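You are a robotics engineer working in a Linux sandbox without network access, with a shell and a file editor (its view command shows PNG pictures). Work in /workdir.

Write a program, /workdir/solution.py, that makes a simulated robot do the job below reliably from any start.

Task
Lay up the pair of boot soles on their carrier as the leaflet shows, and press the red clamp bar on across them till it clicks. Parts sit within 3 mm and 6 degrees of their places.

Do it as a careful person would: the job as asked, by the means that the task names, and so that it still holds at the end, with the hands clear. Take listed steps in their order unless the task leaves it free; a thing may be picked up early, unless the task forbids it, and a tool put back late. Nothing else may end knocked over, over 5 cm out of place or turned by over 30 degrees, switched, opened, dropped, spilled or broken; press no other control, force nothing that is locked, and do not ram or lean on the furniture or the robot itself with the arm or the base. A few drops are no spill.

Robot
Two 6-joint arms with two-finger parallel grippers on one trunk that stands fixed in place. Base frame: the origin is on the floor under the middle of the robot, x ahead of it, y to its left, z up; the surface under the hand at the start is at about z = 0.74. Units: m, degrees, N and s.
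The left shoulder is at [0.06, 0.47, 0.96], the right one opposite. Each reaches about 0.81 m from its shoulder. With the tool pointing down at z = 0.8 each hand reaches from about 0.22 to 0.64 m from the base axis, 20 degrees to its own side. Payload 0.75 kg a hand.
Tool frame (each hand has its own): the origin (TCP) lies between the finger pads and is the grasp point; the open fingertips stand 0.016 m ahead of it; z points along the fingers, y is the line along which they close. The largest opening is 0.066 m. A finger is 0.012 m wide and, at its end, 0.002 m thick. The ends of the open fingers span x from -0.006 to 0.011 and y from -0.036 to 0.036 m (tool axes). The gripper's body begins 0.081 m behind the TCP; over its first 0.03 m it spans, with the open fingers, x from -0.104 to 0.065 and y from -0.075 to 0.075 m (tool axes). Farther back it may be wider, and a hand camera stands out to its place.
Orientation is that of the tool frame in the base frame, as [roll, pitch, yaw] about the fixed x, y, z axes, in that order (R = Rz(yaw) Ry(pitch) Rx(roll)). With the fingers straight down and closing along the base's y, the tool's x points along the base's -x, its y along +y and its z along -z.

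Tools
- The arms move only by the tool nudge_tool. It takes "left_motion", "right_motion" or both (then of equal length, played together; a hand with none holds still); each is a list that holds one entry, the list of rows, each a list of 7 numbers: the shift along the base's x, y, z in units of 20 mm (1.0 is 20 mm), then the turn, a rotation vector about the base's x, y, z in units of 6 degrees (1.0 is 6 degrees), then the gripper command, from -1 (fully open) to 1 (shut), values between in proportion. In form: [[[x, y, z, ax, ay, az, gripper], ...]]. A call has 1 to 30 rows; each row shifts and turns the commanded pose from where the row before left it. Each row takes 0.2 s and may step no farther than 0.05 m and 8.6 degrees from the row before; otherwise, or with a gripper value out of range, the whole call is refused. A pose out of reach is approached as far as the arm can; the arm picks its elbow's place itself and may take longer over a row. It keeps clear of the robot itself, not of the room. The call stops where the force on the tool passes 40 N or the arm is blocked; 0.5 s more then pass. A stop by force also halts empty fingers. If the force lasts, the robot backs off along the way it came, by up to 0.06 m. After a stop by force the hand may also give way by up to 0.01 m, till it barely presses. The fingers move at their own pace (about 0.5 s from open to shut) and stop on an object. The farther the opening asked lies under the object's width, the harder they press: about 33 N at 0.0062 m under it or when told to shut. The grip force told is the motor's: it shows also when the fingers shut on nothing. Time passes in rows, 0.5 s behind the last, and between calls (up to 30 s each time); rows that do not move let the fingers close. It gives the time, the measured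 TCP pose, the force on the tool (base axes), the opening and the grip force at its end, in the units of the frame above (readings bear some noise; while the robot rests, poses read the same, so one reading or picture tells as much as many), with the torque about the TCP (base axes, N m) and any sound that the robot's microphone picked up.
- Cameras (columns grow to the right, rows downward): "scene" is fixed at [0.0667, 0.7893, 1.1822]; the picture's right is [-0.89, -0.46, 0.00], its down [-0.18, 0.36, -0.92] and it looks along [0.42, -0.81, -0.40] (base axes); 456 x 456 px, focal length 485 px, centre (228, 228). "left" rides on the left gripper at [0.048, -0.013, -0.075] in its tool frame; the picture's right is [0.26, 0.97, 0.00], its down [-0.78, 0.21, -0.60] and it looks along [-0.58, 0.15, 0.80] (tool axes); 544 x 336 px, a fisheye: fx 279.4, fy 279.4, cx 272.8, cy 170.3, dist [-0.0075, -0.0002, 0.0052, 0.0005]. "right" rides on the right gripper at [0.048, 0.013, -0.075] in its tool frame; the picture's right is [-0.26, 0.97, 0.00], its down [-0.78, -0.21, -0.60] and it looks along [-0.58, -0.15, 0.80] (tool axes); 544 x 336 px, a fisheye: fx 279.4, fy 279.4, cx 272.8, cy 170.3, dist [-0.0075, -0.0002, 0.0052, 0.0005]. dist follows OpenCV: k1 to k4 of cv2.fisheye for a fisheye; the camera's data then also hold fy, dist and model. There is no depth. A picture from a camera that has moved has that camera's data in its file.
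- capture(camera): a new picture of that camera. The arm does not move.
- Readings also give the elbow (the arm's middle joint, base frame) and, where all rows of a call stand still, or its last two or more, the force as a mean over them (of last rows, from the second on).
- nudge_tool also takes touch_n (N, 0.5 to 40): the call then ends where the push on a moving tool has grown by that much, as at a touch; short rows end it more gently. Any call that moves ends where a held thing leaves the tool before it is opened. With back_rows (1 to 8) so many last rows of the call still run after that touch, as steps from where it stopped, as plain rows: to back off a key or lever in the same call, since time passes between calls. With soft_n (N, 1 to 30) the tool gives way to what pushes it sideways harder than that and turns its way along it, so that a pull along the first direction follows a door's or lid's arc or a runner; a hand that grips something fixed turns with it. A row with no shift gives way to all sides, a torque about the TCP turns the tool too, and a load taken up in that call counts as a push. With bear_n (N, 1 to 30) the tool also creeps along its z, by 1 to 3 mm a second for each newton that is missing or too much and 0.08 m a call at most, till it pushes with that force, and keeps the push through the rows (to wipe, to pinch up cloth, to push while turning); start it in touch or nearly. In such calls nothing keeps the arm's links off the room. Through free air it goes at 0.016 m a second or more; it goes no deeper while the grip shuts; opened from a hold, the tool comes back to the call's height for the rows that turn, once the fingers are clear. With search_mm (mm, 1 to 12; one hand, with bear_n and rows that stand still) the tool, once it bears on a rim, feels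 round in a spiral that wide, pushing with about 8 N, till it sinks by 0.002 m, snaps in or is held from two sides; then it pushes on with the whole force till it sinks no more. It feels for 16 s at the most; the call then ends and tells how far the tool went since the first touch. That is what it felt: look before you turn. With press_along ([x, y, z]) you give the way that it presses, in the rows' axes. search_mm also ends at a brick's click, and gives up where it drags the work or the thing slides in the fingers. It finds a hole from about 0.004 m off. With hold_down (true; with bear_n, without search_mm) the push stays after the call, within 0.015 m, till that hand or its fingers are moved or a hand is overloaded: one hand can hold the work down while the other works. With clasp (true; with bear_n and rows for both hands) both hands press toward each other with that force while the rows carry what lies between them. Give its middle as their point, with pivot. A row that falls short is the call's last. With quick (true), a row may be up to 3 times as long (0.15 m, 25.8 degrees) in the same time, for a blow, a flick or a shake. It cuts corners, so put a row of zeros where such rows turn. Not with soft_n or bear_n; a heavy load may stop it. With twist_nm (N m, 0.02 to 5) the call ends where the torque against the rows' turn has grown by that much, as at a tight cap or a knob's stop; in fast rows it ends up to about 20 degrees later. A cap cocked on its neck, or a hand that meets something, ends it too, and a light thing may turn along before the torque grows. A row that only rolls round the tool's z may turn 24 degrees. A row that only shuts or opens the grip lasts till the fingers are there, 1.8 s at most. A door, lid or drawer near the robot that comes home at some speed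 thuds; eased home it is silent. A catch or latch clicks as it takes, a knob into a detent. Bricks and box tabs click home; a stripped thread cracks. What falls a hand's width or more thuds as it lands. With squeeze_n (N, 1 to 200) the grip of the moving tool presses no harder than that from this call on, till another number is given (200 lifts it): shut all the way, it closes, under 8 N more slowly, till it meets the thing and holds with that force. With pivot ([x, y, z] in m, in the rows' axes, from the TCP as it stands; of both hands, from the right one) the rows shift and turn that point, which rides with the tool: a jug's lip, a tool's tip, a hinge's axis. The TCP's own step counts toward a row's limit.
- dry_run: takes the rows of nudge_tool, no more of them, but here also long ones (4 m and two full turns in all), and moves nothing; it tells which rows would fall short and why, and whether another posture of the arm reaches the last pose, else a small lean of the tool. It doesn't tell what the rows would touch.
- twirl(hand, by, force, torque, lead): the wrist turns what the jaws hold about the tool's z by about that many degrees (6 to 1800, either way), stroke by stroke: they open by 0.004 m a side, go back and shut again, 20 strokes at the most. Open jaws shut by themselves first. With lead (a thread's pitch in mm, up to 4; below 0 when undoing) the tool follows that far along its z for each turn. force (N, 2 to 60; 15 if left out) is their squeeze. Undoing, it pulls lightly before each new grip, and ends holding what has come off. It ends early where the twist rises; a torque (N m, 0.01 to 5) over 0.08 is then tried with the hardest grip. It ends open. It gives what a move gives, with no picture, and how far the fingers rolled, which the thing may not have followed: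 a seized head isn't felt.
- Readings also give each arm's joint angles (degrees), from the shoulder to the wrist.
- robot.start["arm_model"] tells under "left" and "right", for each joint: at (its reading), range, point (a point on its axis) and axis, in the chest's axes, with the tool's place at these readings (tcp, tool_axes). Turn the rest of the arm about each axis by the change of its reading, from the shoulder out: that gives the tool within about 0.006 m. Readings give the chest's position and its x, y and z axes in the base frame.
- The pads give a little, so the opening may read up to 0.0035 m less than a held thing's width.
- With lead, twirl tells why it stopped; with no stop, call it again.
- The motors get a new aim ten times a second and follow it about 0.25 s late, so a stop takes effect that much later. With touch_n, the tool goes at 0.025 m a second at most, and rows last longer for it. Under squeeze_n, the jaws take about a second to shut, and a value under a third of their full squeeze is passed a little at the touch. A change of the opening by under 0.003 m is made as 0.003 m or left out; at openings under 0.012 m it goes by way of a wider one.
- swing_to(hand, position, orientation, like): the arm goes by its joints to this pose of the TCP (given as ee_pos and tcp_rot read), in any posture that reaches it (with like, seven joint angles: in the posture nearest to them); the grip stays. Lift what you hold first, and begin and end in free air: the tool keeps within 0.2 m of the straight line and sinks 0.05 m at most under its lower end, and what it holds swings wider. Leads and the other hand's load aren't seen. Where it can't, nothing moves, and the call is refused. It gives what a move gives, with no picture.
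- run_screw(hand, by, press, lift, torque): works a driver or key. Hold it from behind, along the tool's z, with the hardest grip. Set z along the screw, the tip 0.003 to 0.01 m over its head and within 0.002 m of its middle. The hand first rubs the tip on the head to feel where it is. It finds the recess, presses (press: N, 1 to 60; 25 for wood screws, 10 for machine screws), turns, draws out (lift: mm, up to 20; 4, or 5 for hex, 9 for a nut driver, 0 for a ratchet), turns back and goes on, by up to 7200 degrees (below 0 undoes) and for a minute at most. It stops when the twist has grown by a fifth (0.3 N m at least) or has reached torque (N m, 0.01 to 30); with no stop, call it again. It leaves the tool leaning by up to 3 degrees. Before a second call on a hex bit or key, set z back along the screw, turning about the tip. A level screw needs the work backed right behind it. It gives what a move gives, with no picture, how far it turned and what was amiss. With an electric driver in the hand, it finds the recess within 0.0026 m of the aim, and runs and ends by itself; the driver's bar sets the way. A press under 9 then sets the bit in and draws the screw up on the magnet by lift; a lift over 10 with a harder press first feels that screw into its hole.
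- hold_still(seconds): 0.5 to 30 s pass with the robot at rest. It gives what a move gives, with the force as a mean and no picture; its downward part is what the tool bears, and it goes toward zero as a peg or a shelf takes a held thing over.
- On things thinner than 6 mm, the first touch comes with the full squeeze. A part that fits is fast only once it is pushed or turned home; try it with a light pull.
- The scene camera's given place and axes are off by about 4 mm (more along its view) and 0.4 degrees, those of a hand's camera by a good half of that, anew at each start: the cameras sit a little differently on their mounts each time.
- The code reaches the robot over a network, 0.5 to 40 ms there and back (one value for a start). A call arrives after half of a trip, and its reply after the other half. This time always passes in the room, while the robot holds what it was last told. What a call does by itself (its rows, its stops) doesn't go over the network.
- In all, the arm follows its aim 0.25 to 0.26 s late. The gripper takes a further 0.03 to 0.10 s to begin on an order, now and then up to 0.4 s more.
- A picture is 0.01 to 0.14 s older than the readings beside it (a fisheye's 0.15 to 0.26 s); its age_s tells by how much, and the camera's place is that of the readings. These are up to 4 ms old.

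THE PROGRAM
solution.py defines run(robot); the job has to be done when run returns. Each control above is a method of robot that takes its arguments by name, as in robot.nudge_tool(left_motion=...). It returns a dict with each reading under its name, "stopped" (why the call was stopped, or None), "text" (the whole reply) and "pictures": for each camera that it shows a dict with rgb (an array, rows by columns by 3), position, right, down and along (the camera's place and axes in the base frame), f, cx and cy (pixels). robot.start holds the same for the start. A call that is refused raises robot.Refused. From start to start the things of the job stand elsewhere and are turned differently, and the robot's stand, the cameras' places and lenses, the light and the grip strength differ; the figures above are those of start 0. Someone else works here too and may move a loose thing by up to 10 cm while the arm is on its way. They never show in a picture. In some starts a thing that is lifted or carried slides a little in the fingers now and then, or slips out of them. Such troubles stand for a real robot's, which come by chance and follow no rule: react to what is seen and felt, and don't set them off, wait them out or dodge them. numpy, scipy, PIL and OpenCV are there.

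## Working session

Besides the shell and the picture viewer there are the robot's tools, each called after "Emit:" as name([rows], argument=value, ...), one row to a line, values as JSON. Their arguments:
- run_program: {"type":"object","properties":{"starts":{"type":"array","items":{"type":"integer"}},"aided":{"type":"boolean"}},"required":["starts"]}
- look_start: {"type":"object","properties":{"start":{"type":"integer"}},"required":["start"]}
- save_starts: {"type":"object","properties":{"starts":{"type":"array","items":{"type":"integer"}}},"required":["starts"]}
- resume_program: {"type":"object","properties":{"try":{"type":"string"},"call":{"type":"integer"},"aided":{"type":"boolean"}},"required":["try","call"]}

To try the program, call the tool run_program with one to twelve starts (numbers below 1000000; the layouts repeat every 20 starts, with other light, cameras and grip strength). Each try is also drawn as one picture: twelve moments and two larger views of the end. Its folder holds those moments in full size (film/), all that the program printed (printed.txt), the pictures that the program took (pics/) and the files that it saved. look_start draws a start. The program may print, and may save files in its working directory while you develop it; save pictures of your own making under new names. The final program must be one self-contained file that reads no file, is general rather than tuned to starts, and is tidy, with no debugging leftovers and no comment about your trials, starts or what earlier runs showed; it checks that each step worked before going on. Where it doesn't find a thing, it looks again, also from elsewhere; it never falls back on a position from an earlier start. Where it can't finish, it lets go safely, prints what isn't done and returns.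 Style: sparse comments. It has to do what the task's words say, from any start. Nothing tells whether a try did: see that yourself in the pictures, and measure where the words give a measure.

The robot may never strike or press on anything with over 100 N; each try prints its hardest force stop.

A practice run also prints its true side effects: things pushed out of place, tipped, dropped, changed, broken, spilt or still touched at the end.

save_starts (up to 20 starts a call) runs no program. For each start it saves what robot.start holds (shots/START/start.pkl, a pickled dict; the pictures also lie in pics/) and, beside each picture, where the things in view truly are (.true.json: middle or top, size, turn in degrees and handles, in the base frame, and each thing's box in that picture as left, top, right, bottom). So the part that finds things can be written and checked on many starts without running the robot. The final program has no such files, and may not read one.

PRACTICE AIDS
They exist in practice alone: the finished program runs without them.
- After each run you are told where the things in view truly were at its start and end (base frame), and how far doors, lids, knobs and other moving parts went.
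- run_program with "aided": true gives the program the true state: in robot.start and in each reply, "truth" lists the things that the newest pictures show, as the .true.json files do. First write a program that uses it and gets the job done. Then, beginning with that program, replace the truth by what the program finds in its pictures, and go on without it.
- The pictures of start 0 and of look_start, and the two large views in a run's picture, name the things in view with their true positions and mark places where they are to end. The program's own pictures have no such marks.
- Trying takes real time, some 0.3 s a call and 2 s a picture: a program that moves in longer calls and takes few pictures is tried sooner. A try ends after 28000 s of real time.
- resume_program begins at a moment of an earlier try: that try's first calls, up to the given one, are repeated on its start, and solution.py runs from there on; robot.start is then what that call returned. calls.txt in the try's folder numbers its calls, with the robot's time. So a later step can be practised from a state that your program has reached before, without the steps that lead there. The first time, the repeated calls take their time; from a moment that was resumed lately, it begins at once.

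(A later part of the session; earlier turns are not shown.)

```bash
cd /workdir; cat src/g_job.py
```

```text
# ---------------------------------------------------------------- looking and moving


def gaze(hand, target, distance, spin):
    """Joint angles that point the hand's camera at a target from above."""
    away, eye = target - shoulder(hand), mount(hand)[:3, 3]
    for lean in range(0, 50, 10):
        R = (turn(2, np.degrees(np.arctan2(away[1], away[0]))) @ turn(1, -lean) @ turn(2, spin * SIDE[hand]) @ DOWN)[:3, :3]
        q, short = ik(hand, pose(R, target - R @ (eye + distance * unit(FINGERTIP - eye))), 25)
        if short < 15:
            break
    return q


def parked(hand):
    return ik(hand, shift(360, 420 * SIDE[hand], 1000) @ DOWN)[0]


# span and spread of the search for a part in the fingers: as it was taken, and after it has slid
HOLD_SPREADS = {'round': (([4, 0, 2, 0, 0, 8], [2.5, 0.7, 1, 1.2, 0.8, 4]), ([12, 0, 12, 0, 0, 4], [8, 1, 8, 1.5, 1.2, 3])),
                'long': (([4, 0, 2, 0, 0, 8], [2.5, 0.7, 1, 1.2, 1.5, 4]), ([12, 0, 12, 0, 12, 4], [8, 1, 8, 1.5, 7.5, 3])),
                'heel counter': (([0, 0, 2, 0, 0, 10], [1.2, 0.7, 1, 1.2, 1.5, 6]), ([0, 0, 12, 0, 12, 12], [2, 0.8, 8, 1.2, 8, 10])),
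                'toe guard': (([0, 0, 4, 0, 4, 10], [1.5, 0.8, 2, 1.2, 2.5, 6]), ([0, 0, 12, 0, 12, 12], [2, 0.8, 8, 1.2, 8, 10]))}


class Hold:
    """A part in a hand. The grasp is the tool's pose in the part's frame."""

    def __init__(self, part, arm, grasp):
        self.part, self.hand, self.origin = part, arm.hand, part.pose
        self.grasp = self.anchor = grasp
        self.share, self.aim = 0, np.zeros(4)
        across, pinch = unit(grasp[:3, 1] * [1, 1, 0]), apply(grasp, [1.5, 0, 13])
        self.shape = part.shape.squashed(across, arm.opening + 1.2) if part.kind == 'forefoot pad' else part.shape
        self.hub = inv(grasp) @ level(*part.shape.hub(pinch), heading(grasp @ turn(2, 90)) - 90)


class Bench:
    """Both arms, and what is known of the carrier and the parts."""

    def __init__(self, robot):
        self.robot = robot
        self.arms = {hand: Arm(robot, hand) for hand in SIDE}
        self.cal = Calibration()
        self.white = {hand: np.ones(3) for hand in SIDE}
        self.parts = [Part(kind, side) for kind in PLACES for side in (1, -1)] + [Part('clamp bar', 0)]
        self.hold = self.busy = None
        self.blocks = []

    def known(self, but=None):
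        for part in self.parts:
            if part.seated:
                part.pose = self.cal.carrier() @ part.place
        return [part for part in self.parts if part.pose is not None and part is not but]

    def relief(self, but=None, daring=0):
        ground = BOARD if but is None or self.hold else min(apply(but.pose, but.shape.points)[:, 2].min(), BOARD)
        parts = [patch for part in self.known(but) for patch in patches(part.shape.cells, part.pose)]
        return Relief(fixtures(self.cal.carrier(), shift(z=-daring) @ self.cal.desk()) + self.blocks + parts, ground)

    def holds(self, hand):
        return self.hold if self.hold and self.hold.hand == hand else None

    def tool(self, hand):
        return self.cal.tool(hand, self.arms[hand].q)

    def run_through(self, hand, poses, free=True, onward=False):
        path = np.unwrap(np.vstack([self.arms[hand].q, ik(hand, np.array(poses), 6)[0]]), period=360, axis=0)[1:]
        path[:, 5] = path[:, 5].clip(-172, 172)
        self.arms[hand].follow([self.cal.reading(hand, q) for q in path], free, onward)

    def line(self, hand, *corners, free=False):
        """Straight from pose to pose, in short rows."""
        poses = [self.tool(hand) @ shift(*FINGERTIP)]
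        for corner in corners:
            start = poses[-1]
            d = gap_between(corner @ shift(*FINGERTIP), start)
            for s in np.linspace(0, 1, int(norm(d[:3]) / 9 + norm(d[3:]) / 3) + 3)[1:]:
                s = s * (2 - s)
                poses.append(pose(twist(d * s)[:3, :3] @ start[:3, :3], start[:3, 3] + d[:3] * s))
        self.run_through(hand, np.array(poses[1:]) @ shift(*-FINGERTIP), free)

    def travel(self, hand, goal, room=14):
        """Straight up, across no higher than need be, and straight down to the goal's joint angles."""
        arm = self.arms[hand]
        start = ik(hand, self.tool(hand))[0]
        start += 360 * np.round((arm.q - start) / 360)
        count = int(max(norm((goal - start)[3:]) / 7.5, abs(goal - start)[:3].max() / 4, norm((fk(hand, goal) - fk(hand, start))[:3, 3]) / 22)) + 6
        s = np.cumsum(np.minimum(np.minimum(np.arange(count), np.arange(count, 0, -1)), 4))[:, None]
        s = s / s[-1]
        T = fk(hand, start + (goal - start) * s)
        points = hand_points(max(arm.opening, 33 * (1 - arm.grip)))
        hold = self.holds(hand)
        if hold:
            points = np.vstack([points, apply(inv(hold.grasp), hold.shape.points)])
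            up = T[:, :3, :3] @ hold.grasp[2, :3]
            upright = Rotation.from_rotvec(np.cross(up, unit(up[0] + (up[-1] - up[0]) * s))).as_matrix()
            T = T @ shift(z=-HAND)
            T[:, :3, :3] = upright @ T[:, :3, :3]
            T = T @ shift(z=HAND)
        rise = np.maximum(room - self.relief(hold and hold.part).clearance(apply(T, points), 10), 0)
        rise = (rise - 4 * np.maximum(abs(np.arange(count) - np.arange(count)[:, None]) - 1, 0)).max(1).clip(0)
        steps = lambda height: height * (1 - np.cos(np.linspace(0, np.pi, int(height / 11) + 3)[1:-1])) / 2 if height > 1 else np.zeros(0)
        down = np.r_[steps(rise[-1])[::-1], 0] if rise[-1] > 0 else np.zeros(0)
        self.run_through(hand, [*shift(z=steps(rise[0])) @ T[0], *shift(z=rise) @ T, *shift(z=down) @ T[-1]])

    def picture(self, hand):
        view = View(self.robot.capture(camera=hand)['pictures'][hand], self.arms[hand], self.white[hand])
        view.T = self.cal.camera(view)
        view.hide_fingers(self.cal.tool(hand, view.q))
        return view

    def look(self, hand):
        """A picture, which also updates the pose of the held part and of the carrier."""
        view = self.picture(hand)
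        if self.holds(hand):
            self.check_hold(view)
        self.locate(view, 8)
        if self.holds(hand):
            self.hold.part.pose = self.cal.tool(hand, view.q) @ inv(self.hold.grasp)
        return view

    def locate(self, view, span, least=0.6):
        free, carrier = view.without(self.known()), self.cal.carrier()
        view.carrier, view.located, view.lost = carrier, False, False
        if len(outline(view, CARRIER, carrier, free)[0]) > 70:
            fit = lock([view], CARRIER, 'light', carrier, [span, span, 0, 0, 0, span / 4], [10, 10, 4, 2, 2, 3], free=[free])
            note('carrier', view, fit, CARRIER, free, gap_between(fit.T @ shift(*CARRIER.centre), carrier @ shift(*CARRIER.centre)))  #dbg
            view.located, view.lost = fit.share > max(least, 0.75 * (fit.count < 120)), fit.share < 0.6
            if view.located:
                self.cal.update(view, fit)

    def check_hold(self, view):
        """Measure how the part lies in the fingers. Its outline tells little of its depth, so that stays as it was unless the part has slid."""
        hold, tool = self.hold, self.cal.tool(view.hand, view.q)
        part, hub, anchor = hold.part, tool @ hold.hub, tool @ inv(hold.anchor)
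        followed = isinstance(part.shape, Wall) and hold.share > 0
        shape, plump = hold.shape.sunk(6) if followed else hold.shape, part.kind in ('heel cushion', 'forefoot pad')
        near, wide = HOLD_SPREADS.get(part.kind, HOLD_SPREADS['round' if plump else 'long'])
        if hold.share:
            spread = np.array([0.6, 0.3, 0.3, 0.4, 0.4 if plump else 2.5, 0.6]) / (20 if part.kind == 'toe guard' else 1)
            fit = Fit([view], shape, part.colour, tool @ inv(hold.grasp), spread, anchor, hub)
        else:
            fit = lock([view], shape, part.colour, anchor, *near, hub, tries=6)
        note('held', view, fit, shape, view.free, gap_between(inv(hub) @ fit.T @ inv(anchor) @ hub, np.eye(4)))  #dbg
        if fit.share < (0.55 if followed else 0.85):
            starts = [(anchor, wide)] + [(shift(*-drop * anchor[:3, 2]) @ anchor, near) for drop in (3.5, 7)]
            slid = max((lock([view], shape, part.colour, T, *room, hub, tries=4) for T, room in starts), key=lambda fit: fit.share)
            note('held wide', view, slid, shape, view.free, gap_between(inv(hub) @ slid.T @ inv(anchor) @ hub, np.eye(4)))  #dbg
            if slid.share > max(fit.share + (0.15 if followed else 0.07), 0.62):
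                fit, hold.share = slid, 0
        if fit.share < (0.3 if hold.share else 0.5):
            raise Trouble(f'the {part.name} is not seen in the hand')
        part.pose, hold.grasp = fit.T, inv(fit.T) @ tool
        if not hold.share:
            hold.anchor, hold.share = hold.grasp, fit.share

    def view_of(self, hand, x, y, distance, spin):
        """Look at a spot given from where the carrier stood at first."""
        self.travel(hand, gaze(hand, apply(self.cal.desk(), [x, y, 770]), distance, spin), 40)
        view = self.look(hand)
        if view.lost:
            self.regain_carrier(hand)
        return view

    def another_view(self, hand, target, distance, views):
        """Look at a point from a direction unlike those of earlier views."""
        q = np.array([gaze(hand, target, distance, spin) for spin in range(-180, 180, 20)])
        tools = fk(hand, q)
        sight = unit((tools @ mount(hand))[:, :3, 3] - target)
        cost = np.minimum(strain(hand, tools), 5) + abs(q - self.arms[hand].q).max(1) / 150 + ramp(sight[:, 2], 0.8, 0.5)
        for view in views:
            cost += 3 * ramp(sight @ unit(view.T[:3, 3] - target), 0.8, 1)
        self.travel(hand, q[cost.argmin()], 25)
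        return self.look(hand)

    def use(self, hand):
        if self.busy not in (None, hand):
            self.arms[self.busy].set_grip(66)
            self.travel(self.busy, parked(self.busy), 25)
        self.busy = hand

    # ------------------------------------------------------------ finding things

    def find_carrier(self, hand):
        for x, y, spin in ((500, 30, 140), (450, 100, 0), (560, -20, -120), (480, 60, 70)):
            q = gaze(hand, np.array([x, y * SIDE[hand], 770]), 330, spin)
            self.travel(hand, q, 40)
            view = self.picture(hand)
            if not self.cal.mounted[hand]:
                view.T = mount(hand)
                fit = lock([view], Fingers(view.opening), 'light', np.eye(4), [4, 4, 4, 0, 0, 0], [3, 3, 3, 0.01, 0.01, 0.01], free=[view.frame])
                note('fingers', view, fit, Fingers(view.opening), view.frame, fit.T[:3, 3])  #dbg
                if fit.share < 0.5:
                    continue
                self.cal.mounts[hand], self.cal.mounted[hand] = inv(fit.T) @ mount(hand), True
                view.T = self.cal.camera(view)
                view.hide_fingers(self.cal.tool(hand, view.q))
            for _, T in search([view], [view.free], CARRIER, 'light', 0, (300, 750, -250, 250), np.arange(-21, 22, 3)):
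                fit = lock([view], CARRIER, 'light', T, [4, 4, 0, 6, 6, 0], [20, 20, 20, 5, 5, 5], tries=6)
                note('found carrier', view, fit, CARRIER, view.free, fit.T[:3, 3])  #dbg
                if fit.share > 0.6:
                    if not any(self.cal.x):
                        self.cal.begin(fit.T)
                    self.cal.update(view, fit)
                    sole = sample(view.rgb, view.project(CARRIER.inside, view.carrier))
                    sole = sole[(sole.mean(1) > np.percentile(sole.mean(1), 30)) & (sole.max(1) < 250) | (sole.mean(1) == np.sort(sole.mean(1))[len(sole) // 2])]
                    self.white[hand] = np.median(sole / sole.mean(1)[:, None], 0)
                    return
        raise Trouble('the carrier is not to be seen')

    def regain_carrier(self, hand):
        """Look for the carrier where it was, and else all about."""
        start, views = self.cal.carrier(), []
        x, y = start[:2, 3]
        self.cal.loosen(15)
        for _ in range(3):
            view = self.another_view(hand, apply(start, CARRIER.centre), 300, views)
            views.append(view)
            if view.located:
                return
            self.cal.doubt(hand)
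            for _, T in search([view], [view.free], CARRIER, 'light', 0, (x - 280, x + 280, y - 260, y + 260), heading(start) + np.arange(-15, 16, 3), 6):
                self.cal.loosen(5, T)
                self.locate(view, 8, 0.72)
                if view.located:
                    return
            self.cal.loosen(0, start)
        raise Trouble('the carrier is not to be seen')

    def refine(self, part, views, T, span, rise=4):
        """Fit a part near a pose, whose tilt is kept unless another fits clearly better. One view tells little of a flat part's tilt."""
        sunk = part.depth == 6 and self.from_place(part, T) < 6
        free, shape = [view.without(self.known(part)) for view in views], part.shape.sunk(FLOOR - T[2, 3]) if sunk else part.shape
        wall = isinstance(shape, Wall)

        def fitted(T, span, rocking):
            fit = lock(views, shape, part.colour, T, [span, span, 0, rocking, rocking, 4], [10, 10, rise, *[10 if rocking else 0.7] * 2, 10], free=free)
            like = np.concatenate([covered(view, shape, part.colour, fit.T, mask) for view, mask in zip(views, free)])
            fit.worth = fit.share * min(like.sum() / (len(like) + 1) * 2, 1) * min(fit.count / 30, 1)
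            return fit

        fit = fitted(T, span, 0)
        if fit.worth < 0.85 and wall or fit.worth < 0.72 and len(views) > 1:
            other, margin = fitted(T, span, min(2 * span, 8)), 0.06 if wall else 0.12
            if tilt(other.T) < 3.5:
                other, margin = fitted(levelled(other.T, shape.centre), 2, 0), 0
            fit = other if other.worth > fit.worth + margin else fit
        note(part.name, views[-1], fit, shape, free[-1], np.r_[gap_between(fit.T @ shift(*part.shape.centre), T @ shift(*part.shape.centre)), fit.worth, tilt(fit.T)])  #dbg
        return fit

    def from_place(self, part, T):
        return norm(apply(T, part.shape.centre) - apply(self.cal.carrier() @ part.place, part.shape.centre))

    def judge(self, part, views):
        """Measure whether a part sits in its place."""
        carrier = self.cal.carrier()
        for view in views:
            view.T, view.carrier = carrier @ inv(view.carrier) @ view.T, carrier
        places, middle = part.places(carrier), shift(*part.shape.centre)
        place = places[abs(wrap(heading(places) - heading(part.pose))).argmin()]
        fit = self.refine(part, views, place, 2)
        miss = gap_between(fit.T @ middle, place @ middle)
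        note('inspect', None, None, None, None, np.r_[miss, fit.worth])  #dbg
        highest = {'clamp bar': 6, 'insole': 5, 'toe guard': 2.6}.get(part.kind, 1.9)
        square = len(part.turns) > 2 or abs(miss[5]) < 4.5
        part.seated = bool(fit.worth > 0.5 and norm(miss[:2]) < 2.3 and miss[2] < highest and tilt(fit.T) < 3.5 and square)
        return fit

    def spot(self, part, views, area, heights):
        """The best fit of a part anywhere in an area of the table."""
        free = [view.without(self.known(part)) for view in views]
        yaws = [0] if len(part.turns) > 2 else np.arange(0, 360 / len(part.turns), 10)
        found = sorted((hit for z in heights for hit in search(views, free, part.shape, part.colour, z, area, yaws)), key=lambda hit: -hit[0])
        fits = [self.refine(part, views, T, 4) for score, T in found[:3] if score > max(0.2, 0.75 * found[0][0])]
        return max(fits, key=lambda fit: fit.worth, default=None)

    def survey(self, hand):
        """Learn the arm's errors from views of the carrier; give views of the board on its side."""
        side = SIDE[hand]
        self.use(hand)
        self.find_carrier(hand)
        for x, y, distance, spin in ((-40, 60, 230, 0), (30, 50, 220, -80), (40, 60, 200, 110)):
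            self.view_of(hand, x, y * side, distance, spin)
        return [self.view_of(hand, x, y * side, 325, spin) for x, y, spin in ((-70, 260, -100), (0, 330, 0), (60, 280, 100))]

    def take_stock(self, views):
        side, (x, y) = SIDE[views[0].hand], self.cal.desk()[:2, 3]
        area = (x - 205, x + 205, *sorted([y + 140 * side, y + 510 * side]))
        for view in views:
            view.T = self.cal.camera(view)
        for part in self.parts:
            if part.pose is None and (part.side == side or part.kind in ('insole', 'clamp bar')):
                fit = self.spot(part, views, area, [SPACERS if part.kind == 'insole' else BOARD])
                if fit and fit.worth > 0.65:
                    part.pose = fit.T

    def find(self, part):
        """Look for a part about where it was last seen, then all over the table."""
        middle = apply(self.cal.desk(), [0, 0, BOARD])
        spots = [middle + [0, y * (part.side or -1) * (-1 if part.kind == 'insole' else 1), 0] for y in (290, 0, -290)]
        if part.pose is not None:
            spots.insert(0, np.r_[apply(part.pose, part.shape.centre)[:2], BOARD])
        part.pose, part.seated = None, False
        for spot in spots:
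            hand, views = 'left' if spot[1] > 0 else 'right', []
            self.use(hand)
            self.arms[hand].set_grip(66)
            for _ in range(3):
                views.append(self.another_view(hand, spot, 310, views))
            fit = self.spot(part, views, (spot[0] - 230, spot[0] + 230, spot[1] - 220, spot[1] + 220), (TABLE, BOARD, SPACERS, FLOOR, FLOOR + 10))
            if fit and fit.worth > 0.2:
                spot, views = apply(fit.T, part.shape.centre), []
                for _ in range(2):
                    views.append(self.another_view(hand, spot, 220, views))
                fit = self.refine(part, views, fit.T, 6)
                if fit.worth < 0.7:
                    views.append(self.another_view(hand, spot, 220, views))
                    T = tumble(views, [view.without(self.known(part)) for view in views], part.shape, part.colour, fit.T)
                    fit = max((self.refine(part, views, T, 2) for T in (fit.T, T)), key=lambda fit: fit.worth)
                if fit.worth > 0.5:
                    part.pose = fit.T
                    if self.from_place(part, fit.T) < 6:
                        self.judge(part, views)
                    return
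        raise Trouble(f'the {part.name} is not to be seen')
```

```bash
cd /workdir; cat src/h_lay.py
```

```text
# ---------------------------------------------------------------- the job


class Job(Bench):
    shaken = clicked = False
    reviewed = None

    def plan(self, part, *options):
        """The room left for the things around the boards is cut down only where there is no other way."""
        for daring in (0, 25, 50):
            choice = plan(part, self.cal.carrier(), self.cal.desk(), self.relief(part, daring), *options)
            if np.isfinite(choice[0]):
                break
        return choice

    def approach(self, part):
        """Choose hand and grasp, and measure the part anew from just over it. Gives None if it sits in its place."""
        for _ in range(4):
            if part.pose is None:
                self.find(part)
            if part.seated:
                return None
            cost, hand, grasp, _, _ = self.plan(part)
            note('plan', None, None, None, None, (part.name, hand, round(cost, 1), round(np.degrees(np.arctan2(grasp[2, 0], -grasp[2, 2])))))  #dbg
            if np.isinf(cost):
                self.find(part)
                break
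            self.use(hand)
            before = part.pose
            self.arms[hand].set_grip(66)
            over = shift(z=45) @ grasp if grasp[2, 0] > 0 else grasp @ shift(z=45 / grasp[2, 2])
            self.travel(hand, ik(hand, before @ over)[0])
            view = self.look(hand)
            fit = self.refine(part, [view], before, 8)
            # a part that lies tilted can seem nearer than it is
            if (apply(fit.T, part.shape.centre) - apply(before, part.shape.centre))[2] > 4.5:
                fit = self.refine(part, [view], before, 8, 0.05)
            if fit.worth < 0.5:
                part.shun(grasp)
                self.find(part)
                continue
            part.pose = fit.T @ turn(2, (heading(before) - heading(fit.T)) * (len(part.turns) > 2))
            if tilt(part.pose) < 3.5:
                part.pose = levelled(part.pose, part.shape.centre)
            if norm(gap_between(part.pose @ grasp, before @ grasp)[:3]) < 12:
                return hand, grasp
        raise Trouble(f'there is no way to take the {part.name}')

    def pick(self, part, hand, grasp):
        arm, goal, tip = self.arms[hand], part.pose @ grasp, shift(*FINGERTIP)
        arm.jaws(part.opening)
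        self.line(hand, part.pose @ shift(z=part.shape.centre[2] * 2 + 12 - apply(grasp, FINGERTIP)[2]) @ grasp, goal, free=True)
        lift = 0
        for _ in range(3 * (part.width > 5)):
            high = (self.tool(hand) @ tip - goal @ tip)[2, 3]
            if -2.2 < high < 1.1:
                break
            lift -= 0.5 * np.clip(high, -3, 3)
            self.line(hand, shift(z=9) @ goal, shift(z=lift) @ goal)
        note('at', None, None, None, None, gap_between(self.tool(hand) @ tip, goal @ tip))  #dbg
        off = gap_between(inv(goal @ tip) @ self.tool(hand) @ tip, np.eye(4))
        arm.jaws(0)
        note('shut', None, None, None, None, (arm.opening, arm.reply[hand + '_gripper_force']))  #dbg
        if not max(0.7 * part.width - 4, 0.5) < arm.opening < part.width + 6:
            self.let_go(hand, part.opening)
            raise Trouble(f'the fingers missed the {part.name}')
        self.hold = Hold(part, arm, grasp @ shift(off[0], 0, off[2]))
        self.line(hand, shift(z=25) @ self.tool(hand), free=True)
        self.look(hand)

    def descend(self, seat, brink, sink, tolerance):
        """Bring the held part straight down over a pose. Trial strokes that stop short of the brink show how far the arm strays."""
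        hold, hand, foot = self.hold, self.hold.hand, self.hold.shape.foot
        middle = shift(*hold.part.shape.centre[:2])
        lies = lambda: inv(seat) @ self.tool(hand) @ inv(hold.grasp)
        for stroke in range(6):
            if stroke:
                self.line(hand, shift(z=max(brink + 12 - lies()[2, 3], 5)) @ self.tool(hand))
            stop = seat @ middle @ level(*hold.aim + [0, 0, brink + 4, 0]) @ inv(middle) @ hold.grasp
            self.line(hand, shift(z=max(lies()[2, 3] - brink - 7, 3)) @ stop, stop)
            miss = np.r_[(inv(middle) @ lies() @ middle)[:3, 3] - [0, 0, brink + 4], heading(lies())]
            note('dry', None, None, None, None, miss)  #dbg
            change = -miss.clip(-3, 3) * [0.7, 0.7, 0.4, 0.7]
            hold.aim += change
            if norm((apply(lies(), foot) - foot)[:, :2]).max() < tolerance + 0.1 * stroke:
                break
        self.run_through(hand, shift(z=(sink - brink - 4 + change[2]) * np.array([0.35, 0.65, 0.9, 1])) @ stop, False, True)

    def lower(self, goal, final):
        """Set the held part down at a pose in the carrier's frame, trying anew while it lands on the brink of its seat.

        Tells whether it may be let go there."""
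        hold, hand, part = self.hold, self.hold.hand, self.hold.part
        relief, target, ways = self.relief(part), self.cal.carrier() @ goal, circle(1, 24).T
        fingers_touch = -relief.clearance(apply(target @ hold.grasp, hand_points(part.opening)), 2)
        depth = part.depth * final
        sink = np.clip(fingers_touch, -0.5, 3) if not depth else {'clamp bar': 2, 'forefoot pad': 1.5}.get(part.kind, 0.5)
        hover = max(depth + 10, 6 - relief.clearance(apply(target, part.shape.points), 6))
        self.travel(hand, ik(hand, shift(z=hover) @ target @ hold.grasp)[0])
        hold.aim[:] = 0
        for attempt in range(7):
            if attempt:
                self.line(hand, shift(z=max(depth + 10 - foot[:, 2].min(), 8)) @ self.tool(hand))
            before = self.look(hand)
            if len(part.turns) > 2:
                goal = goal @ turn(2, heading(inv(before.carrier @ goal) @ part.pose))
            probe = shift(*circle(part.play, 5)[2 * attempt % 5] * (attempt > 1) * bool(depth))
            self.descend(before.carrier @ goal @ probe, depth, sink, 0.55 * part.play if final else 9)
            self.cal.loosen(0.5)
            view = self.look(hand)
            if final and before.lost and view.lost:
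                raise Trouble('the carrier is not seen where it was')
            foot = apply(inv(view.carrier @ goal) @ part.pose, hold.shape.foot)
            overhang = ((foot[:, :2] @ ways).max(0) - (part.shape.foot[:, :2] @ ways).max(0)).max()
            note('poke', None, None, None, None, np.r_[foot.mean(0)[:2] - hold.shape.foot.mean(0)[:2], heading(inv(view.carrier @ goal) @ part.pose), overhang, foot[:, 2].min(), foot[:, 2].max(), self.arms[hand].force[2]])  #dbg
            down = foot[:, 2].max() < depth - 1.2 and foot[:, 2].mean() < depth + sink - 3.1 if depth else foot[:, 2].mean() < sink + 5
            if not final or down and overhang < part.play + 1.5 * bool(depth) + 0.2 * attempt:
                return True
        return part.width > 5 or foot[:, 2].max() < 7.5

    def let_go(self, hand, opening):
        """Fingers that are wedged between a part and its pocket rise a little before they open."""
        arm = self.arms[hand]
        arm.rest()
        arm.jaws(opening)
        for _ in range(3):
            if arm.opening > opening - 5:
                break
            arm.jaws(arm.opening - 1)
            self.line(hand, shift(z=3) @ self.tool(hand))
            arm.jaws(opening)
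        self.hold = None
        self.line(hand, shift(z=45) @ self.tool(hand), free=True)
        self.arms[hand].jaws(66)
        self.cal.loosen(1)

    def put(self):
        """Take the held part to its place or to a station; tells whether it was left at its place."""
        hand, part = self.hold.hand, self.hold.part
        for aside in (False, True):
            cost, _, _, goal, final = self.plan(part, (hand, self.hold.grasp), aside)
            note('put', None, None, None, None, (round(cost, 1), final))  #dbg
            if np.isfinite(cost) and self.lower(inv(self.cal.carrier()) @ goal, final):
                self.let_go(hand, part.opening)
                if aside and not final:
                    raise Trouble(f'the {part.name} does not go in')
                return final
        raise Trouble(f'there is no way to put the {part.name} down')

    def inspect(self, hand, part):
        views = [self.look(hand)]
        for _ in range(2):
            views.append(self.another_view(hand, apply(part.pose, part.shape.centre), 190, views))
            fit = self.judge(part, [view for view in views if view.located] or views)
            part.pose = fit.T
            if part.seated:
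                return
        if fit.worth <= 0.5:
            self.find(part)

    def lay(self, part):
        for _ in range(5):
            choice = self.approach(part)
            if choice is None:
                return
            hand, grasp = choice
            try:
                self.pick(part, hand, grasp)
                if self.put():
                    self.inspect(hand, part)
                    if not part.seated:
                        raise Trouble(f'the {part.name} does not sit in its place')
            except Trouble:
                part.shun(grasp)
                raise
        if not part.seated:
            raise Trouble(f'the {part.name} cannot be brought to its place')

    def review(self):
        """Look over both soles for parts that have been knocked out of place since."""
        for hand in sorted(SIDE, key=lambda hand: hand != self.busy):
            self.use(hand)
            side, views = SIDE[hand], []
            for x in (-50, 50, 0):
                views.append(self.another_view(hand, apply(self.cal.carrier(), [x, 65 * side, FLOOR]), 240, views))
            for part in self.parts:
                if part.seated and part.side == side:
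                    shown = np.array([[len(covered(view, part.shape, part.colour, part.pose, mask)) for mask in (view.without(self.known(part)), view.free)]
                                      for view in views]).sum(0)
                    if shown[0] > 0.5 * shown[1]:
                        self.judge(part, views)
                    if not part.seated:
                        self.inspect(hand, part)

    def reach(self, spots, opening):
        """Bring a hand over the handiest of some spots on the carrier. Gives the hand and the tool's pose at that spot."""
        k, yaw, lean = (a.ravel() for a in np.meshgrid(range(len(spots)), np.arange(0, 360, 15), np.arange(-40, 41, 5)))
        tools = level(*np.array(spots)[k].T, yaw) @ shift(z=5 * abs(np.sin(np.radians(lean)))) @ turn(1, lean) @ DOWN @ shift(*-FINGERTIP)
        costs = np.array([awkwardness(hand, self.cal.carrier() @ shift(z=2) @ tools, opening, self.relief()) + (lean / 20) ** 2 for hand in SIDE])
        side, k = np.unravel_index(costs.argmin(), costs.shape)
        hand = list(SIDE)[side]
        note('reach', None, None, None, None, (hand, costs.min(), yaw[k], lean[k]))  #dbg
        if np.isinf(costs.min()):
            raise Trouble('the middle of the carrier is out of reach')
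        self.use(hand)
        self.arms[hand].set_grip(opening)
        self.travel(hand, ik(hand, self.cal.carrier() @ shift(z=35) @ tools[k])[0])
        view = self.look(hand)
        if view.lost:
            raise Trouble('the carrier is not seen where it was')
        return hand, view.carrier @ tools[k]

    def draw_carrier(self):
        """A carrier at the limit of reach is drawn a little nearer by its post."""
        start = self.cal.carrier()
        way = min(start[0, 3] - 490, 36 - max((self.cal.desk() - start)[0, 3], 0))
        if way < 18:
            return
        hand, tool = self.reach([(0, 0, POST - 12)], 36)
        self.line(hand, tool, free=True)
        self.arms[hand].jaws(0)
        note('post', None, None, None, None, (way, self.arms[hand].opening))  #dbg
        if self.arms[hand].opening > 12:
            self.line(hand, shift(-way) @ self.tool(hand))
            self.cal.loosen(5, shift(*(self.tool(hand) - tool)[:2, 3]) @ start)
        self.let_go(hand, 36)
        self.regain_carrier(hand)
        if (start - self.cal.carrier())[0, 3] < way / 2:
            raise Trouble('the carrier has not come along')

    def press(self):
        """Push down beside the pin, harder and harder, till the click."""
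        top = -self.relief().clearance(apply(self.cal.carrier(), [[0, 10, 0]]))
        hand, tool = self.reach([(0, y, top) for y in (-11, 11)], 0)
        arm = self.arms[hand]
        self.line(hand, shift(z=1) @ tool)
        way = unit(np.r_[0.3 * unit(shoulder(hand)[:2] - tool[:2, 3]), -1])
        arm.heard, arm.astray = '', True
        for force, rows in [(15, 4), (25, 5), (30, 8)] + [(None, 2)] * 4:
            if force:
                arm.nudge([[0, 0, 0, 0, 0, 0, 1]] * rows, bear_n=force, press_along=way.tolist())
            else:
                arm.nudge([[*(0.1 * way).tolist(), 0, 0, 0, 1]] * rows)
            note('pressed', None, None, None, None, (force, arm.force, gap_between(self.tool(hand) @ shift(*FINGERTIP), tool @ shift(*FINGERTIP))[:3], arm.heard))  #dbg
            self.clicked = 'snap' in arm.heard or 'click' in arm.heard
            if self.clicked or arm.reply['stopped']:
                break
        arm.withdraw()
        arm.jaws(66)
        self.regain_carrier(hand)
        self.inspect(hand, self.parts[-1])
        if not self.clicked:
            raise Trouble('the clamp bar has not clicked')

    def free_hands(self):
        """Back off from any stop, and put what is held back where it was taken. Gives that part."""
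        hold = self.hold
        if hold:
            hold.part.pose = self.tool(hold.hand) @ inv(hold.grasp)
        for arm in self.arms.values():
            if arm.astray:
                arm.withdraw()
        if hold and self.arms[hold.hand].opening > 0.5:
            self.travel(hold.hand, ik(hold.hand, shift(z=20) @ hold.origin @ hold.grasp)[0])
            self.line(hold.hand, shift(z=1.5) @ hold.origin @ hold.grasp)
            hold.part.pose = hold.origin
            self.let_go(hold.hand, hold.part.opening)
        self.hold = None
        return hold and hold.part

    def recover(self):
        dropped, before = self.free_hands(), self.cal.carrier()
        self.arms[self.busy].set_grip(66)
        if dropped:
            self.reviewed = None
            self.find(dropped)
        if any(self.cal.x):
            self.regain_carrier(self.busy)
        moved = norm((self.cal.carrier() - before)[:2, 3])
        for part in self.known():
            if not part.seated and moved > 3 and self.from_place(part, part.pose) < min(moved, 20) + 6:
                self.inspect(self.busy, part)
        self.shaken = False

    def persist(self, tries, step, *arguments):
        for tries_left in reversed(range(tries)):
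            try:
                if self.shaken:
                    self.recover()
                return step(*arguments)
            except (Trouble, self.robot.Refused) as trouble:
                note('TROUBLE', None, None, None, None, trouble)  #dbg
                self.shaken = True
                if not tries_left:
                    raise

    def advance(self):
        """Do the first thing that is still to do. The soles are looked over before the insoles and the bar go on."""
        part = next((part for part in self.parts if not part.seated), None)
        if self.clicked:
            return
        if part is None:
            self.press()
        elif part.kind in ('insole', 'clamp bar') and self.reviewed != part.kind:
            self.review()
            self.reviewed = part.kind
        else:
            self.lay(part)

    def work(self):
        for hand in SIDE:
            self.arms[hand].sync(parked(hand))
        for views in [self.persist(3, self.survey, hand) for hand in SIDE]:
            self.take_stock(views)
        for part in self.parts:
            if part.pose is None:
                self.persist(3, self.find, part)
            self.blocks += spacers(part) * (part.kind == 'insole')
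        with contextlib.suppress(Trouble):
            self.persist(2, self.draw_carrier)
        for _ in range(40):
            self.persist(8, self.advance)
        self.use(None)


def run(robot):
    job = Job(robot)
    try:
        job.work()
    except (Trouble, robot.Refused) as trouble:
        print(f'Stopped: {trouble}.')
        with contextlib.suppress(Trouble, robot.Refused):
            job.free_hands()
            job.use(None)
    undone = [f'lay the {part.name}' for part in job.parts if not part.seated] + ['press the clamp bar on'] * (not job.clicked)
    print('Not done: ' + ', '.join(undone) if undone else 'Both soles are laid up and the clamp bar has clicked.')
```

```bash
cd /workdir; cat src/f_plan.py src/b_arm.py
```

```text
# ---------------------------------------------------------------- room for the hand


def cloud(cells, spacing):
    """Points along the edges and diagonals of convex cells."""
    P = []
    for cell in cells:
        a, b = (cell[k] for k in np.triu_indices(len(cell), 1))
        P.append((a + (b - a) * np.linspace(0, 1, 40)[:, None, None]).reshape(-1, 3))
    P = np.vstack(P)
    return P[np.unique(np.round(P / spacing), axis=0, return_index=True)[1]]


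def box(x, y, z):
    return np.stack(np.meshgrid(x, y, z), -1).reshape(-1, 3).astype(float)


FINGER = np.vstack([WEDGE, cloud([WEDGE], 6), cloud([BOSS], 16)])
BODY = [box((-20, 20), (-75, 75), (-81, -111)), box((30, 66), (-35, 35), (-68, -111)), box((-104, -60), (-25, 25), (-93, -111))]
BODY = np.vstack(BODY + [cloud(BODY, 22)])


def hand_points(opening):
    return np.vstack(fingers(FINGER, opening) + [BODY])


class Relief:
    """Height of whatever stands at each spot, from polygons with their heights."""
    CELL, CORNER, SIZE = 2, np.array([-200, -900]), (900, 640)

    def __init__(self, patches, ground):
        self.maps = {0: np.full(self.SIZE, ground, np.float32)}
        for height, polygon in sorted(patches, key=lambda patch: patch[0]):
            cv2.fillPoly(self.maps[0], [((polygon[:, :2] - self.CORNER) / self.CELL * 16).astype(np.int32)], float(max(height, ground)), 8, 4)

    def clearance(self, X, margin=0):
        """How far the lowest of some points lies over all that is within a margin of it."""
        if margin not in self.maps:
            self.maps[margin] = cv2.dilate(self.maps[0], cv2.getStructuringElement(cv2.MORPH_ELLIPSE, (margin // self.CELL * 2 + 1,) * 2))
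        j, i = np.moveaxis(np.rint((X[..., :2] - self.CORNER) / self.CELL).astype(int), -1, 0)
        return (X[..., 2] - self.maps[margin][i.clip(0, self.SIZE[0] - 1), j.clip(0, self.SIZE[1] - 1)]).min(-1)


def patches(cells, T):
    placed = [apply(T, cell).astype(np.float32) for cell in cells]
    return [(P[:, 2].max(), cv2.convexHull(P[:, :2].copy())[:, 0]) for P in placed]


def fixtures(carrier, desk):
    """The carrier, and room left for the leaflet and other things that lie behind and beside the boards."""
    inner = CARRIER.sole - normals(CARRIER.sole) * 3.5
    rim = np.vstack([CARRIER.sole, CARRIER.sole[:1], inner[:1], inner[::-1]])
    own = [(z, P * [1, side]) for side in (1, -1) for z, P in ((FLOOR, CARRIER.sole), (RIM, rim))]
    own += [(PLATE, trapezoid(330, 270, 270, 1, 200)), (POST + 1, circle(9.5, 16)), (PIN, circle(4.5, 12))]
    strip = lambda x, y0, y1: np.array([(x, y0), (900, y0), (900, y1), (x, y1)])
    others = [(760 + 1.3 * k, strip(235 + k, -300, 200)) for k in range(0, 180, 15)] + [(790, strip(235, -700, 700))]
    others += [(815, strip(-300, 530 * side, 900 * side)) for side in (1, -1)]
    return [(z + T[2, 3], apply(T, lifted(P, 0))) for T, flat in ((carrier, own), (desk, others)) for z, P in flat]


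def spacers(part):
    """The two blocks that an insole lies on at first."""
    return [(SPACERS, apply(part.pose, lifted(trapezoid(26, 46, 46, 1, 40) + [x, 4 * part.side], 0))) for x in (-88, 80)]


def strain(hand, T):
    """How near a pose of the tool takes the joints to their limits; infinite where it is out of reach."""
    _, upper, elbow, forearm, pitch, roll = np.moveaxis(ik(hand, T)[0], -1, 0)
    near = np.array([ramp(upper, 55, 67), ramp(elbow - KINK, 40, 10), ramp(abs(forearm), 80, 150),
                     ramp(pitch, 30, 10), ramp(pitch, 105, 120), ramp(abs(roll), 148, 168)])
    return np.where((near >= 1).any(0), np.inf, (near ** 2).sum(0))


def awkwardness(hand, tools, opening, relief):
    """Cost of working at each of some poses of the tool."""
    cost = strain(hand, tools) + strain(hand, shift(z=45) @ tools)
    able = np.isfinite(cost)
    X = apply(tools[able], hand_points(opening))
    body = relief.clearance(X[:, -len(BODY):], 14)
    tight, loose = np.minimum(relief.clearance(X, 2), body), relief.clearance(X, 6)
    cost[able] += np.select([tight < -16, tight < -1.5], [np.inf, 12 - tight], ramp(loose, 0, -6)) + 2 * ramp(body, 15, 0)
    return cost


# ---------------------------------------------------------------- the parts and how to hold them

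# colour, width between the fingers, depth of the seat, play in it, turns that leave the part alike
KINDS = {'heel cushion': ('blue', 38, 6, 1.0, range(0, 360, 15)), 'shank': ('yellow', 18, 6, 1.1, (0, 180)),
         'forefoot pad': ('orange', 55, 6, 1.0, (0,)), 'heel counter': ('white', 3, 6, 1.6, (0,)), 'toe guard': ('black', 3, 6, 1.6, (0,)),
         'insole': ('teal', 57, 0, 1.5, (0,)), 'clamp bar': ('red', 24, PIN - POST, 3.0, (0, 180))}
# where the left insole's waist can lie, with the insole across both soles between the post and the walls
CROSSINGS = [(-47, -10, 89), (-46, 0, 89), (-45, 10, 89), (-45, 20, 89), (-45, 40, 87), (-46, 60, 87), (45, 0, -91), (47, -20, -89)]


def pinches(kind, side, shape):
    """Frames whose y is a line to close along and whose origin is for the lowest corner of the fingers, with their costs."""
    if isinstance(shape, Wall):
        found = []
        for k in range(6, 43, 3):
            n, z = np.r_[shape.normal[k], 0], max(shape.height[k] - 15, 12)
            up, along = unit(n * shape.flare + [0, 0, 1]), np.cross([0, 0, 1], n)
            found.append((pose(np.c_[along, np.cross(up, along), up], np.r_[shape.base[k], z] + n * shape.flare * z), ((k - 24) / 24) ** 2))
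        return found
    return {'heel cushion': [(level(0, 0, 4.6, yaw), 0) for yaw in range(0, 180, 15)],
            'shank': [(level(x, 0, 4.6, 0), (x / 25) ** 2) for x in range(-30, 31, 10)],
            'forefoot pad': [(level(0, 0, 4.6, 90), 0)] + [
                (level(15.5 - 17.6 * np.tan(np.radians(abs(yaw))), 0, 4.4, yaw), (yaw / 18) ** 2) for yaw in (-24, -17, -10, 10, 17, 24)],
            'insole': [(level(x, y * side, z, yaw * side), yaw / 10 + (z == 0)) for x, y, yaw in ((-22, 5.6, 0), (-34, 5.1, 3)) for z in (0, -2.7)],
            'clamp bar': [(level(x, 0, 4, 0), (x / 45) ** 2) for x in range(-60, 61, 20)]}[kind]


def in_sight(hand, X, opening):
    """Which points in the tool's frame its camera sees past the fingers."""
    eye, c = mount(hand)[:3, 3], unit(apply(inv(mount(hand)), X))
    framed = (abs(unit(c[..., :2]) * np.arccos(c[..., 2:])) < [0.9, 0.56]).all(-1)
    front = np.cross(WEDGE[4] - WEDGE[1], [0, 1, 0])
    way = (WEDGE[1] - eye) @ front / ((X - eye) @ front)
    _, y, z = np.moveaxis(eye + (X - eye) * way[..., None], -1, 0)
    return framed & ~((0 < way) & (way < 1) & (0 < abs(y) - opening / 2) & (abs(y) - opening / 2 < 11 - 0.45 * z))


class Part:
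    def __init__(self, kind, side):
        self.kind, self.side = kind, side
        self.name = {1: 'left ', -1: 'right ', 0: ''}[side] + kind
        self.shape = SHAPES.get(self.name) or SHAPES[kind]
        self.colour, self.width, self.depth, self.play, self.turns = KINDS[kind]
        self.opening = min(self.width + 15, 66)
        self.place = place(kind, side)
        self.pose, self.seated = None, False
        self.grasps, self.costs = self.ways_to_hold()

    def ways_to_hold(self):
        """Poses of the tool in the part's frame. Those cost least that give the hand's camera a full view from above."""
        frames, costs = map(np.array, zip(*pinches(self.kind, self.side, self.shape)))
        k, flip, lean = (a.ravel() for a in np.meshgrid(range(len(frames)), (0, 180), np.arange(-50, 46, 5)))
        tips = shift(-0.1 * lean, 0, 5 * abs(np.sin(np.radians(lean))))
        tools = frames[k] @ turn(2, flip) @ tips @ turn(1, lean) @ DOWN @ shift(*-FINGERTIP)
        shown = np.array([in_sight(hand, apply(inv(tools), self.shape.points), self.width + (3 if self.width > 5 else -3)).mean(1) for hand in SIDE])
        cost = costs[k] + ((lean - 20) / 40) ** 2 + (lean / 45) ** 2 + 2 * (1 - shown) ** 2
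        cost += 6 * ramp(lean, 10, -10) * (self.depth == 6)
        free = Relief(patches(self.shape.cells, np.eye(4)), -99).clearance(apply(tools, hand_points(self.opening)), 2) > 0
        return tools[free], cost[:, free]

    def shun(self, grasp):
        self.costs = self.costs + 1.5 * ramp(norm(self.grasps[:, :3, 3] - grasp[:3, 3]) + 40 * norm(self.grasps[:, :3, 0] - grasp[:3, 0]), 30, 5)

    def places(self, carrier):
        return carrier @ self.place @ turn(2, np.array(self.turns))


def stations(part, carrier, desk, relief):
    """Free spots where a part can be put down to be taken anew: on a board, or, for an insole, across the soles."""
    T = np.array([level(x, y * side, 0, yaw) for side in (1, -1) for x, y in ((-70, 195), (0, 195), (-60, 235), (0, 235), (60, 235), (-60, 285), (0, 285))
                  for yaw in range(0, 360, 30)]) @ shift(*-part.shape.centre[:2])
    top = lambda T, margin: -relief.clearance(apply(T, lifted(np.vstack([part.shape.points, part.shape.inside])[:, :2], 0)), margin)
    T = shift(z=BOARD) @ desk @ T[(top(desk @ T, 8) < BOARD + 2) & (abs(apply(T, part.shape.foot)[..., 1]).min(1) > 160)]
    if part.kind == 'insole':
        x, y, yaw = np.transpose(CROSSINGS)
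        across = carrier @ level(x, y * part.side, 0, yaw * part.side) @ shift(22, -5.6 * part.side)
        T = np.vstack([T, shift(z=top(across, 0)) @ across])
    return T[T[:, 2, 3] < POST]


def plan(part, carrier, desk, relief, held=None, aside=False):
    """The cheapest hand and grasp, and where to take the part with them: to its place, or to a station on the way there."""
    def costs(poses, hands=SIDE, grasps=part.grasps, own=part.costs / 2):
        tools = (poses[:, None] @ grasps).reshape(-1, 4, 4)
        return np.stack([awkwardness(hand, tools, part.opening, relief).reshape(len(poses), len(grasps)) for hand in hands], 1) + own

    goals, slack = part.places(carrier), shift(z=5 if held else 1.5)
    lands = slack @ goals
    first = ([held[0]], held[1][None], 0) if held else (list(SIDE), part.grasps, part.costs / 2)
    start = 0 if held else costs(part.pose[None])
    total = start + costs(lands, *first) + 100 * aside
    if total.min() > 4.5 + 2 * bool(held):
        halts = stations(part, carrier, desk, relief)
        take, leave = costs(halts), costs(slack @ halts)
        onward = (take + costs(lands).min(0)).min((1, 2), initial=np.inf) + 3
        onward = np.minimum(onward, (take + (leave + onward[:, None, None]).min(0, initial=np.inf)).min((1, 2), initial=np.inf) + 3)
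        total = np.vstack([total, start + (costs(slack @ halts, *first) if held else leave) + onward[:, None, None]])
        goals = np.vstack([goals, halts])
    goal, hand, grasp = np.unravel_index(total.argmin(), total.shape)
    return total.min(), first[0][hand], first[1][grasp], goals[goal], goal < len(lands)


# ---------------------------------------------------------------- one soft arm


class Trouble(Exception):
    pass


class Arm:
    """Drives one arm in read joint angles, allowing for the sag and the friction of its joints."""
    SAG = np.array([0, -0.1, 0.35, 0, 0.05, 0]), np.array([0, 0.165, 0, 1.2, 0.3, -2.0])
    BAND = np.array([0.12, 0.5, 0.28, 0.14, 0.17, 0.22]), np.array([0, 0.072, 0, 0, 0, 0])

    def __init__(self, robot, hand):
        self.robot, self.hand = robot, hand
        self.grip, self.trim, self.heard = -1.0, np.zeros(6), ''
        self.read(robot.start)
        self.aim, self.goal, self.astray = self.q, self.q, True

    def read(self, reply):
        h = self.hand
        self.reply = reply
        self.heard += str(reply.get('heard') or '')
        self.opening = reply[h + '_finger_gap'] * 1000
        self.force = np.array(reply[h + '_force'])
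        T = pose(Rotation.from_euler('xyz', reply[h + '_tcp_rot'], degrees=True).as_matrix(), np.array(reply[h + '_ee_pos']) * 1000)
        q = np.array(reply[h + '_joint angles'])[[0, 1, 3, 4, 5, 6]] * np.where([1, 0, 0, 1, 0, 1], -SIDE[h], 1)
        weight = np.r_[[1 / 0.08 ** 2] * 3, [1 / 0.04 ** 2] * 3]
        J = jacobian(h, q)
        self.q = q + np.linalg.solve(J.T * weight @ J + np.eye(6) / 0.04 ** 2, J.T * weight @ gap_between(T, fk(h, q)))

    def sync(self, q):
        """An absolute move, after which the commanded pose is known."""
        aim = q - self.spring(q)[0]
        T = fk(self.hand, aim)
        angles = Rotation.from_matrix(T[:3, :3]).as_euler('xyz', degrees=True)
        self.read(self.robot.swing_to(hand=self.hand, position=(T[:3, 3] / 1000).tolist(), orientation=angles.tolist()))
        self.aim, self.astray = aim, False

    def withdraw(self):
        self.nudge([[0, 0, 0.7, 0, 0, 0, self.grip]] * 5)
        self.sync(ik(self.hand, fk(self.hand, self.q), 25)[0].clip(-170, 170))

    def spring(self, q):
        torque = gravity(self.hand, q)
        return self.SAG[0] + self.SAG[1] * torque + self.trim, self.BAND[0] + self.BAND[1] * abs(torque)

    def send(self, aims, **options):
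        rows = []
        for aim in aims:
            start, count = self.aim, 0
            while True:
                count += 1
                T = fk(self.hand, np.linspace(start, aim, count + 1))
                steps = np.array([gap_between(b, a) for a, b in zip(T, T[1:])])
                if norm(steps[:, :3]).max() < 48 and norm(steps[:, 3:]).max() < 8.4:
                    break
            rows += [[*(d / [20, 20, 20, 6, 6, 6]).tolist(), float(self.grip)] for d in steps]
            self.aim = np.array(aim)
        for k in range(0, len(rows), 30):
            self.nudge(rows[k:k + 30], **options)
            if self.reply['stopped']:
                self.astray = True
                raise Trouble(f"the {self.hand} arm stopped: {self.reply['stopped']}")

    def nudge(self, rows, **options):
        self.read(self.robot.nudge_tool(**{self.hand + '_motion': [rows]}, **options))

    def follow(self, path, free, onward):
        """Run through joint angles, one row each; then take the tension out so that the arm does not creep.

        Free moves show the sag. An onward move starts from where the last one was meant to end, and so keeps its error."""
        path = np.vstack([self.goal if onward else self.q, path])
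        aims, way, self.goal = [], np.zeros(6), path[-1]
        for a, b in zip(path, path[1:]):
            sag, band = self.spring(a)
            new = np.where(abs(b - a) > 0.02, np.sign(b - a), way)
            if not aims or new[1] != way[1]:
                aims.append(a - sag + 0.8 * band * new)
            way = new
            sag, band = self.spring(b)
            aims.append(b - sag + band * way)
        self.send(aims + [aims[-1]] * 2 + [path[-1] - sag])
        if free:
            self.trim += 0.25 * (self.q - path[-1]).clip(-0.5, 0.5) * (np.ptp(path, axis=0) > 1)

    def rest(self):
        self.send([self.q - self.spring(self.q)[0]])

        self.grip = float(np.clip(1 - opening / 33, -1, 1))

    def jaws(self, opening):
        self.set_grip(opening)
        self.send([self.aim] * 2)
```

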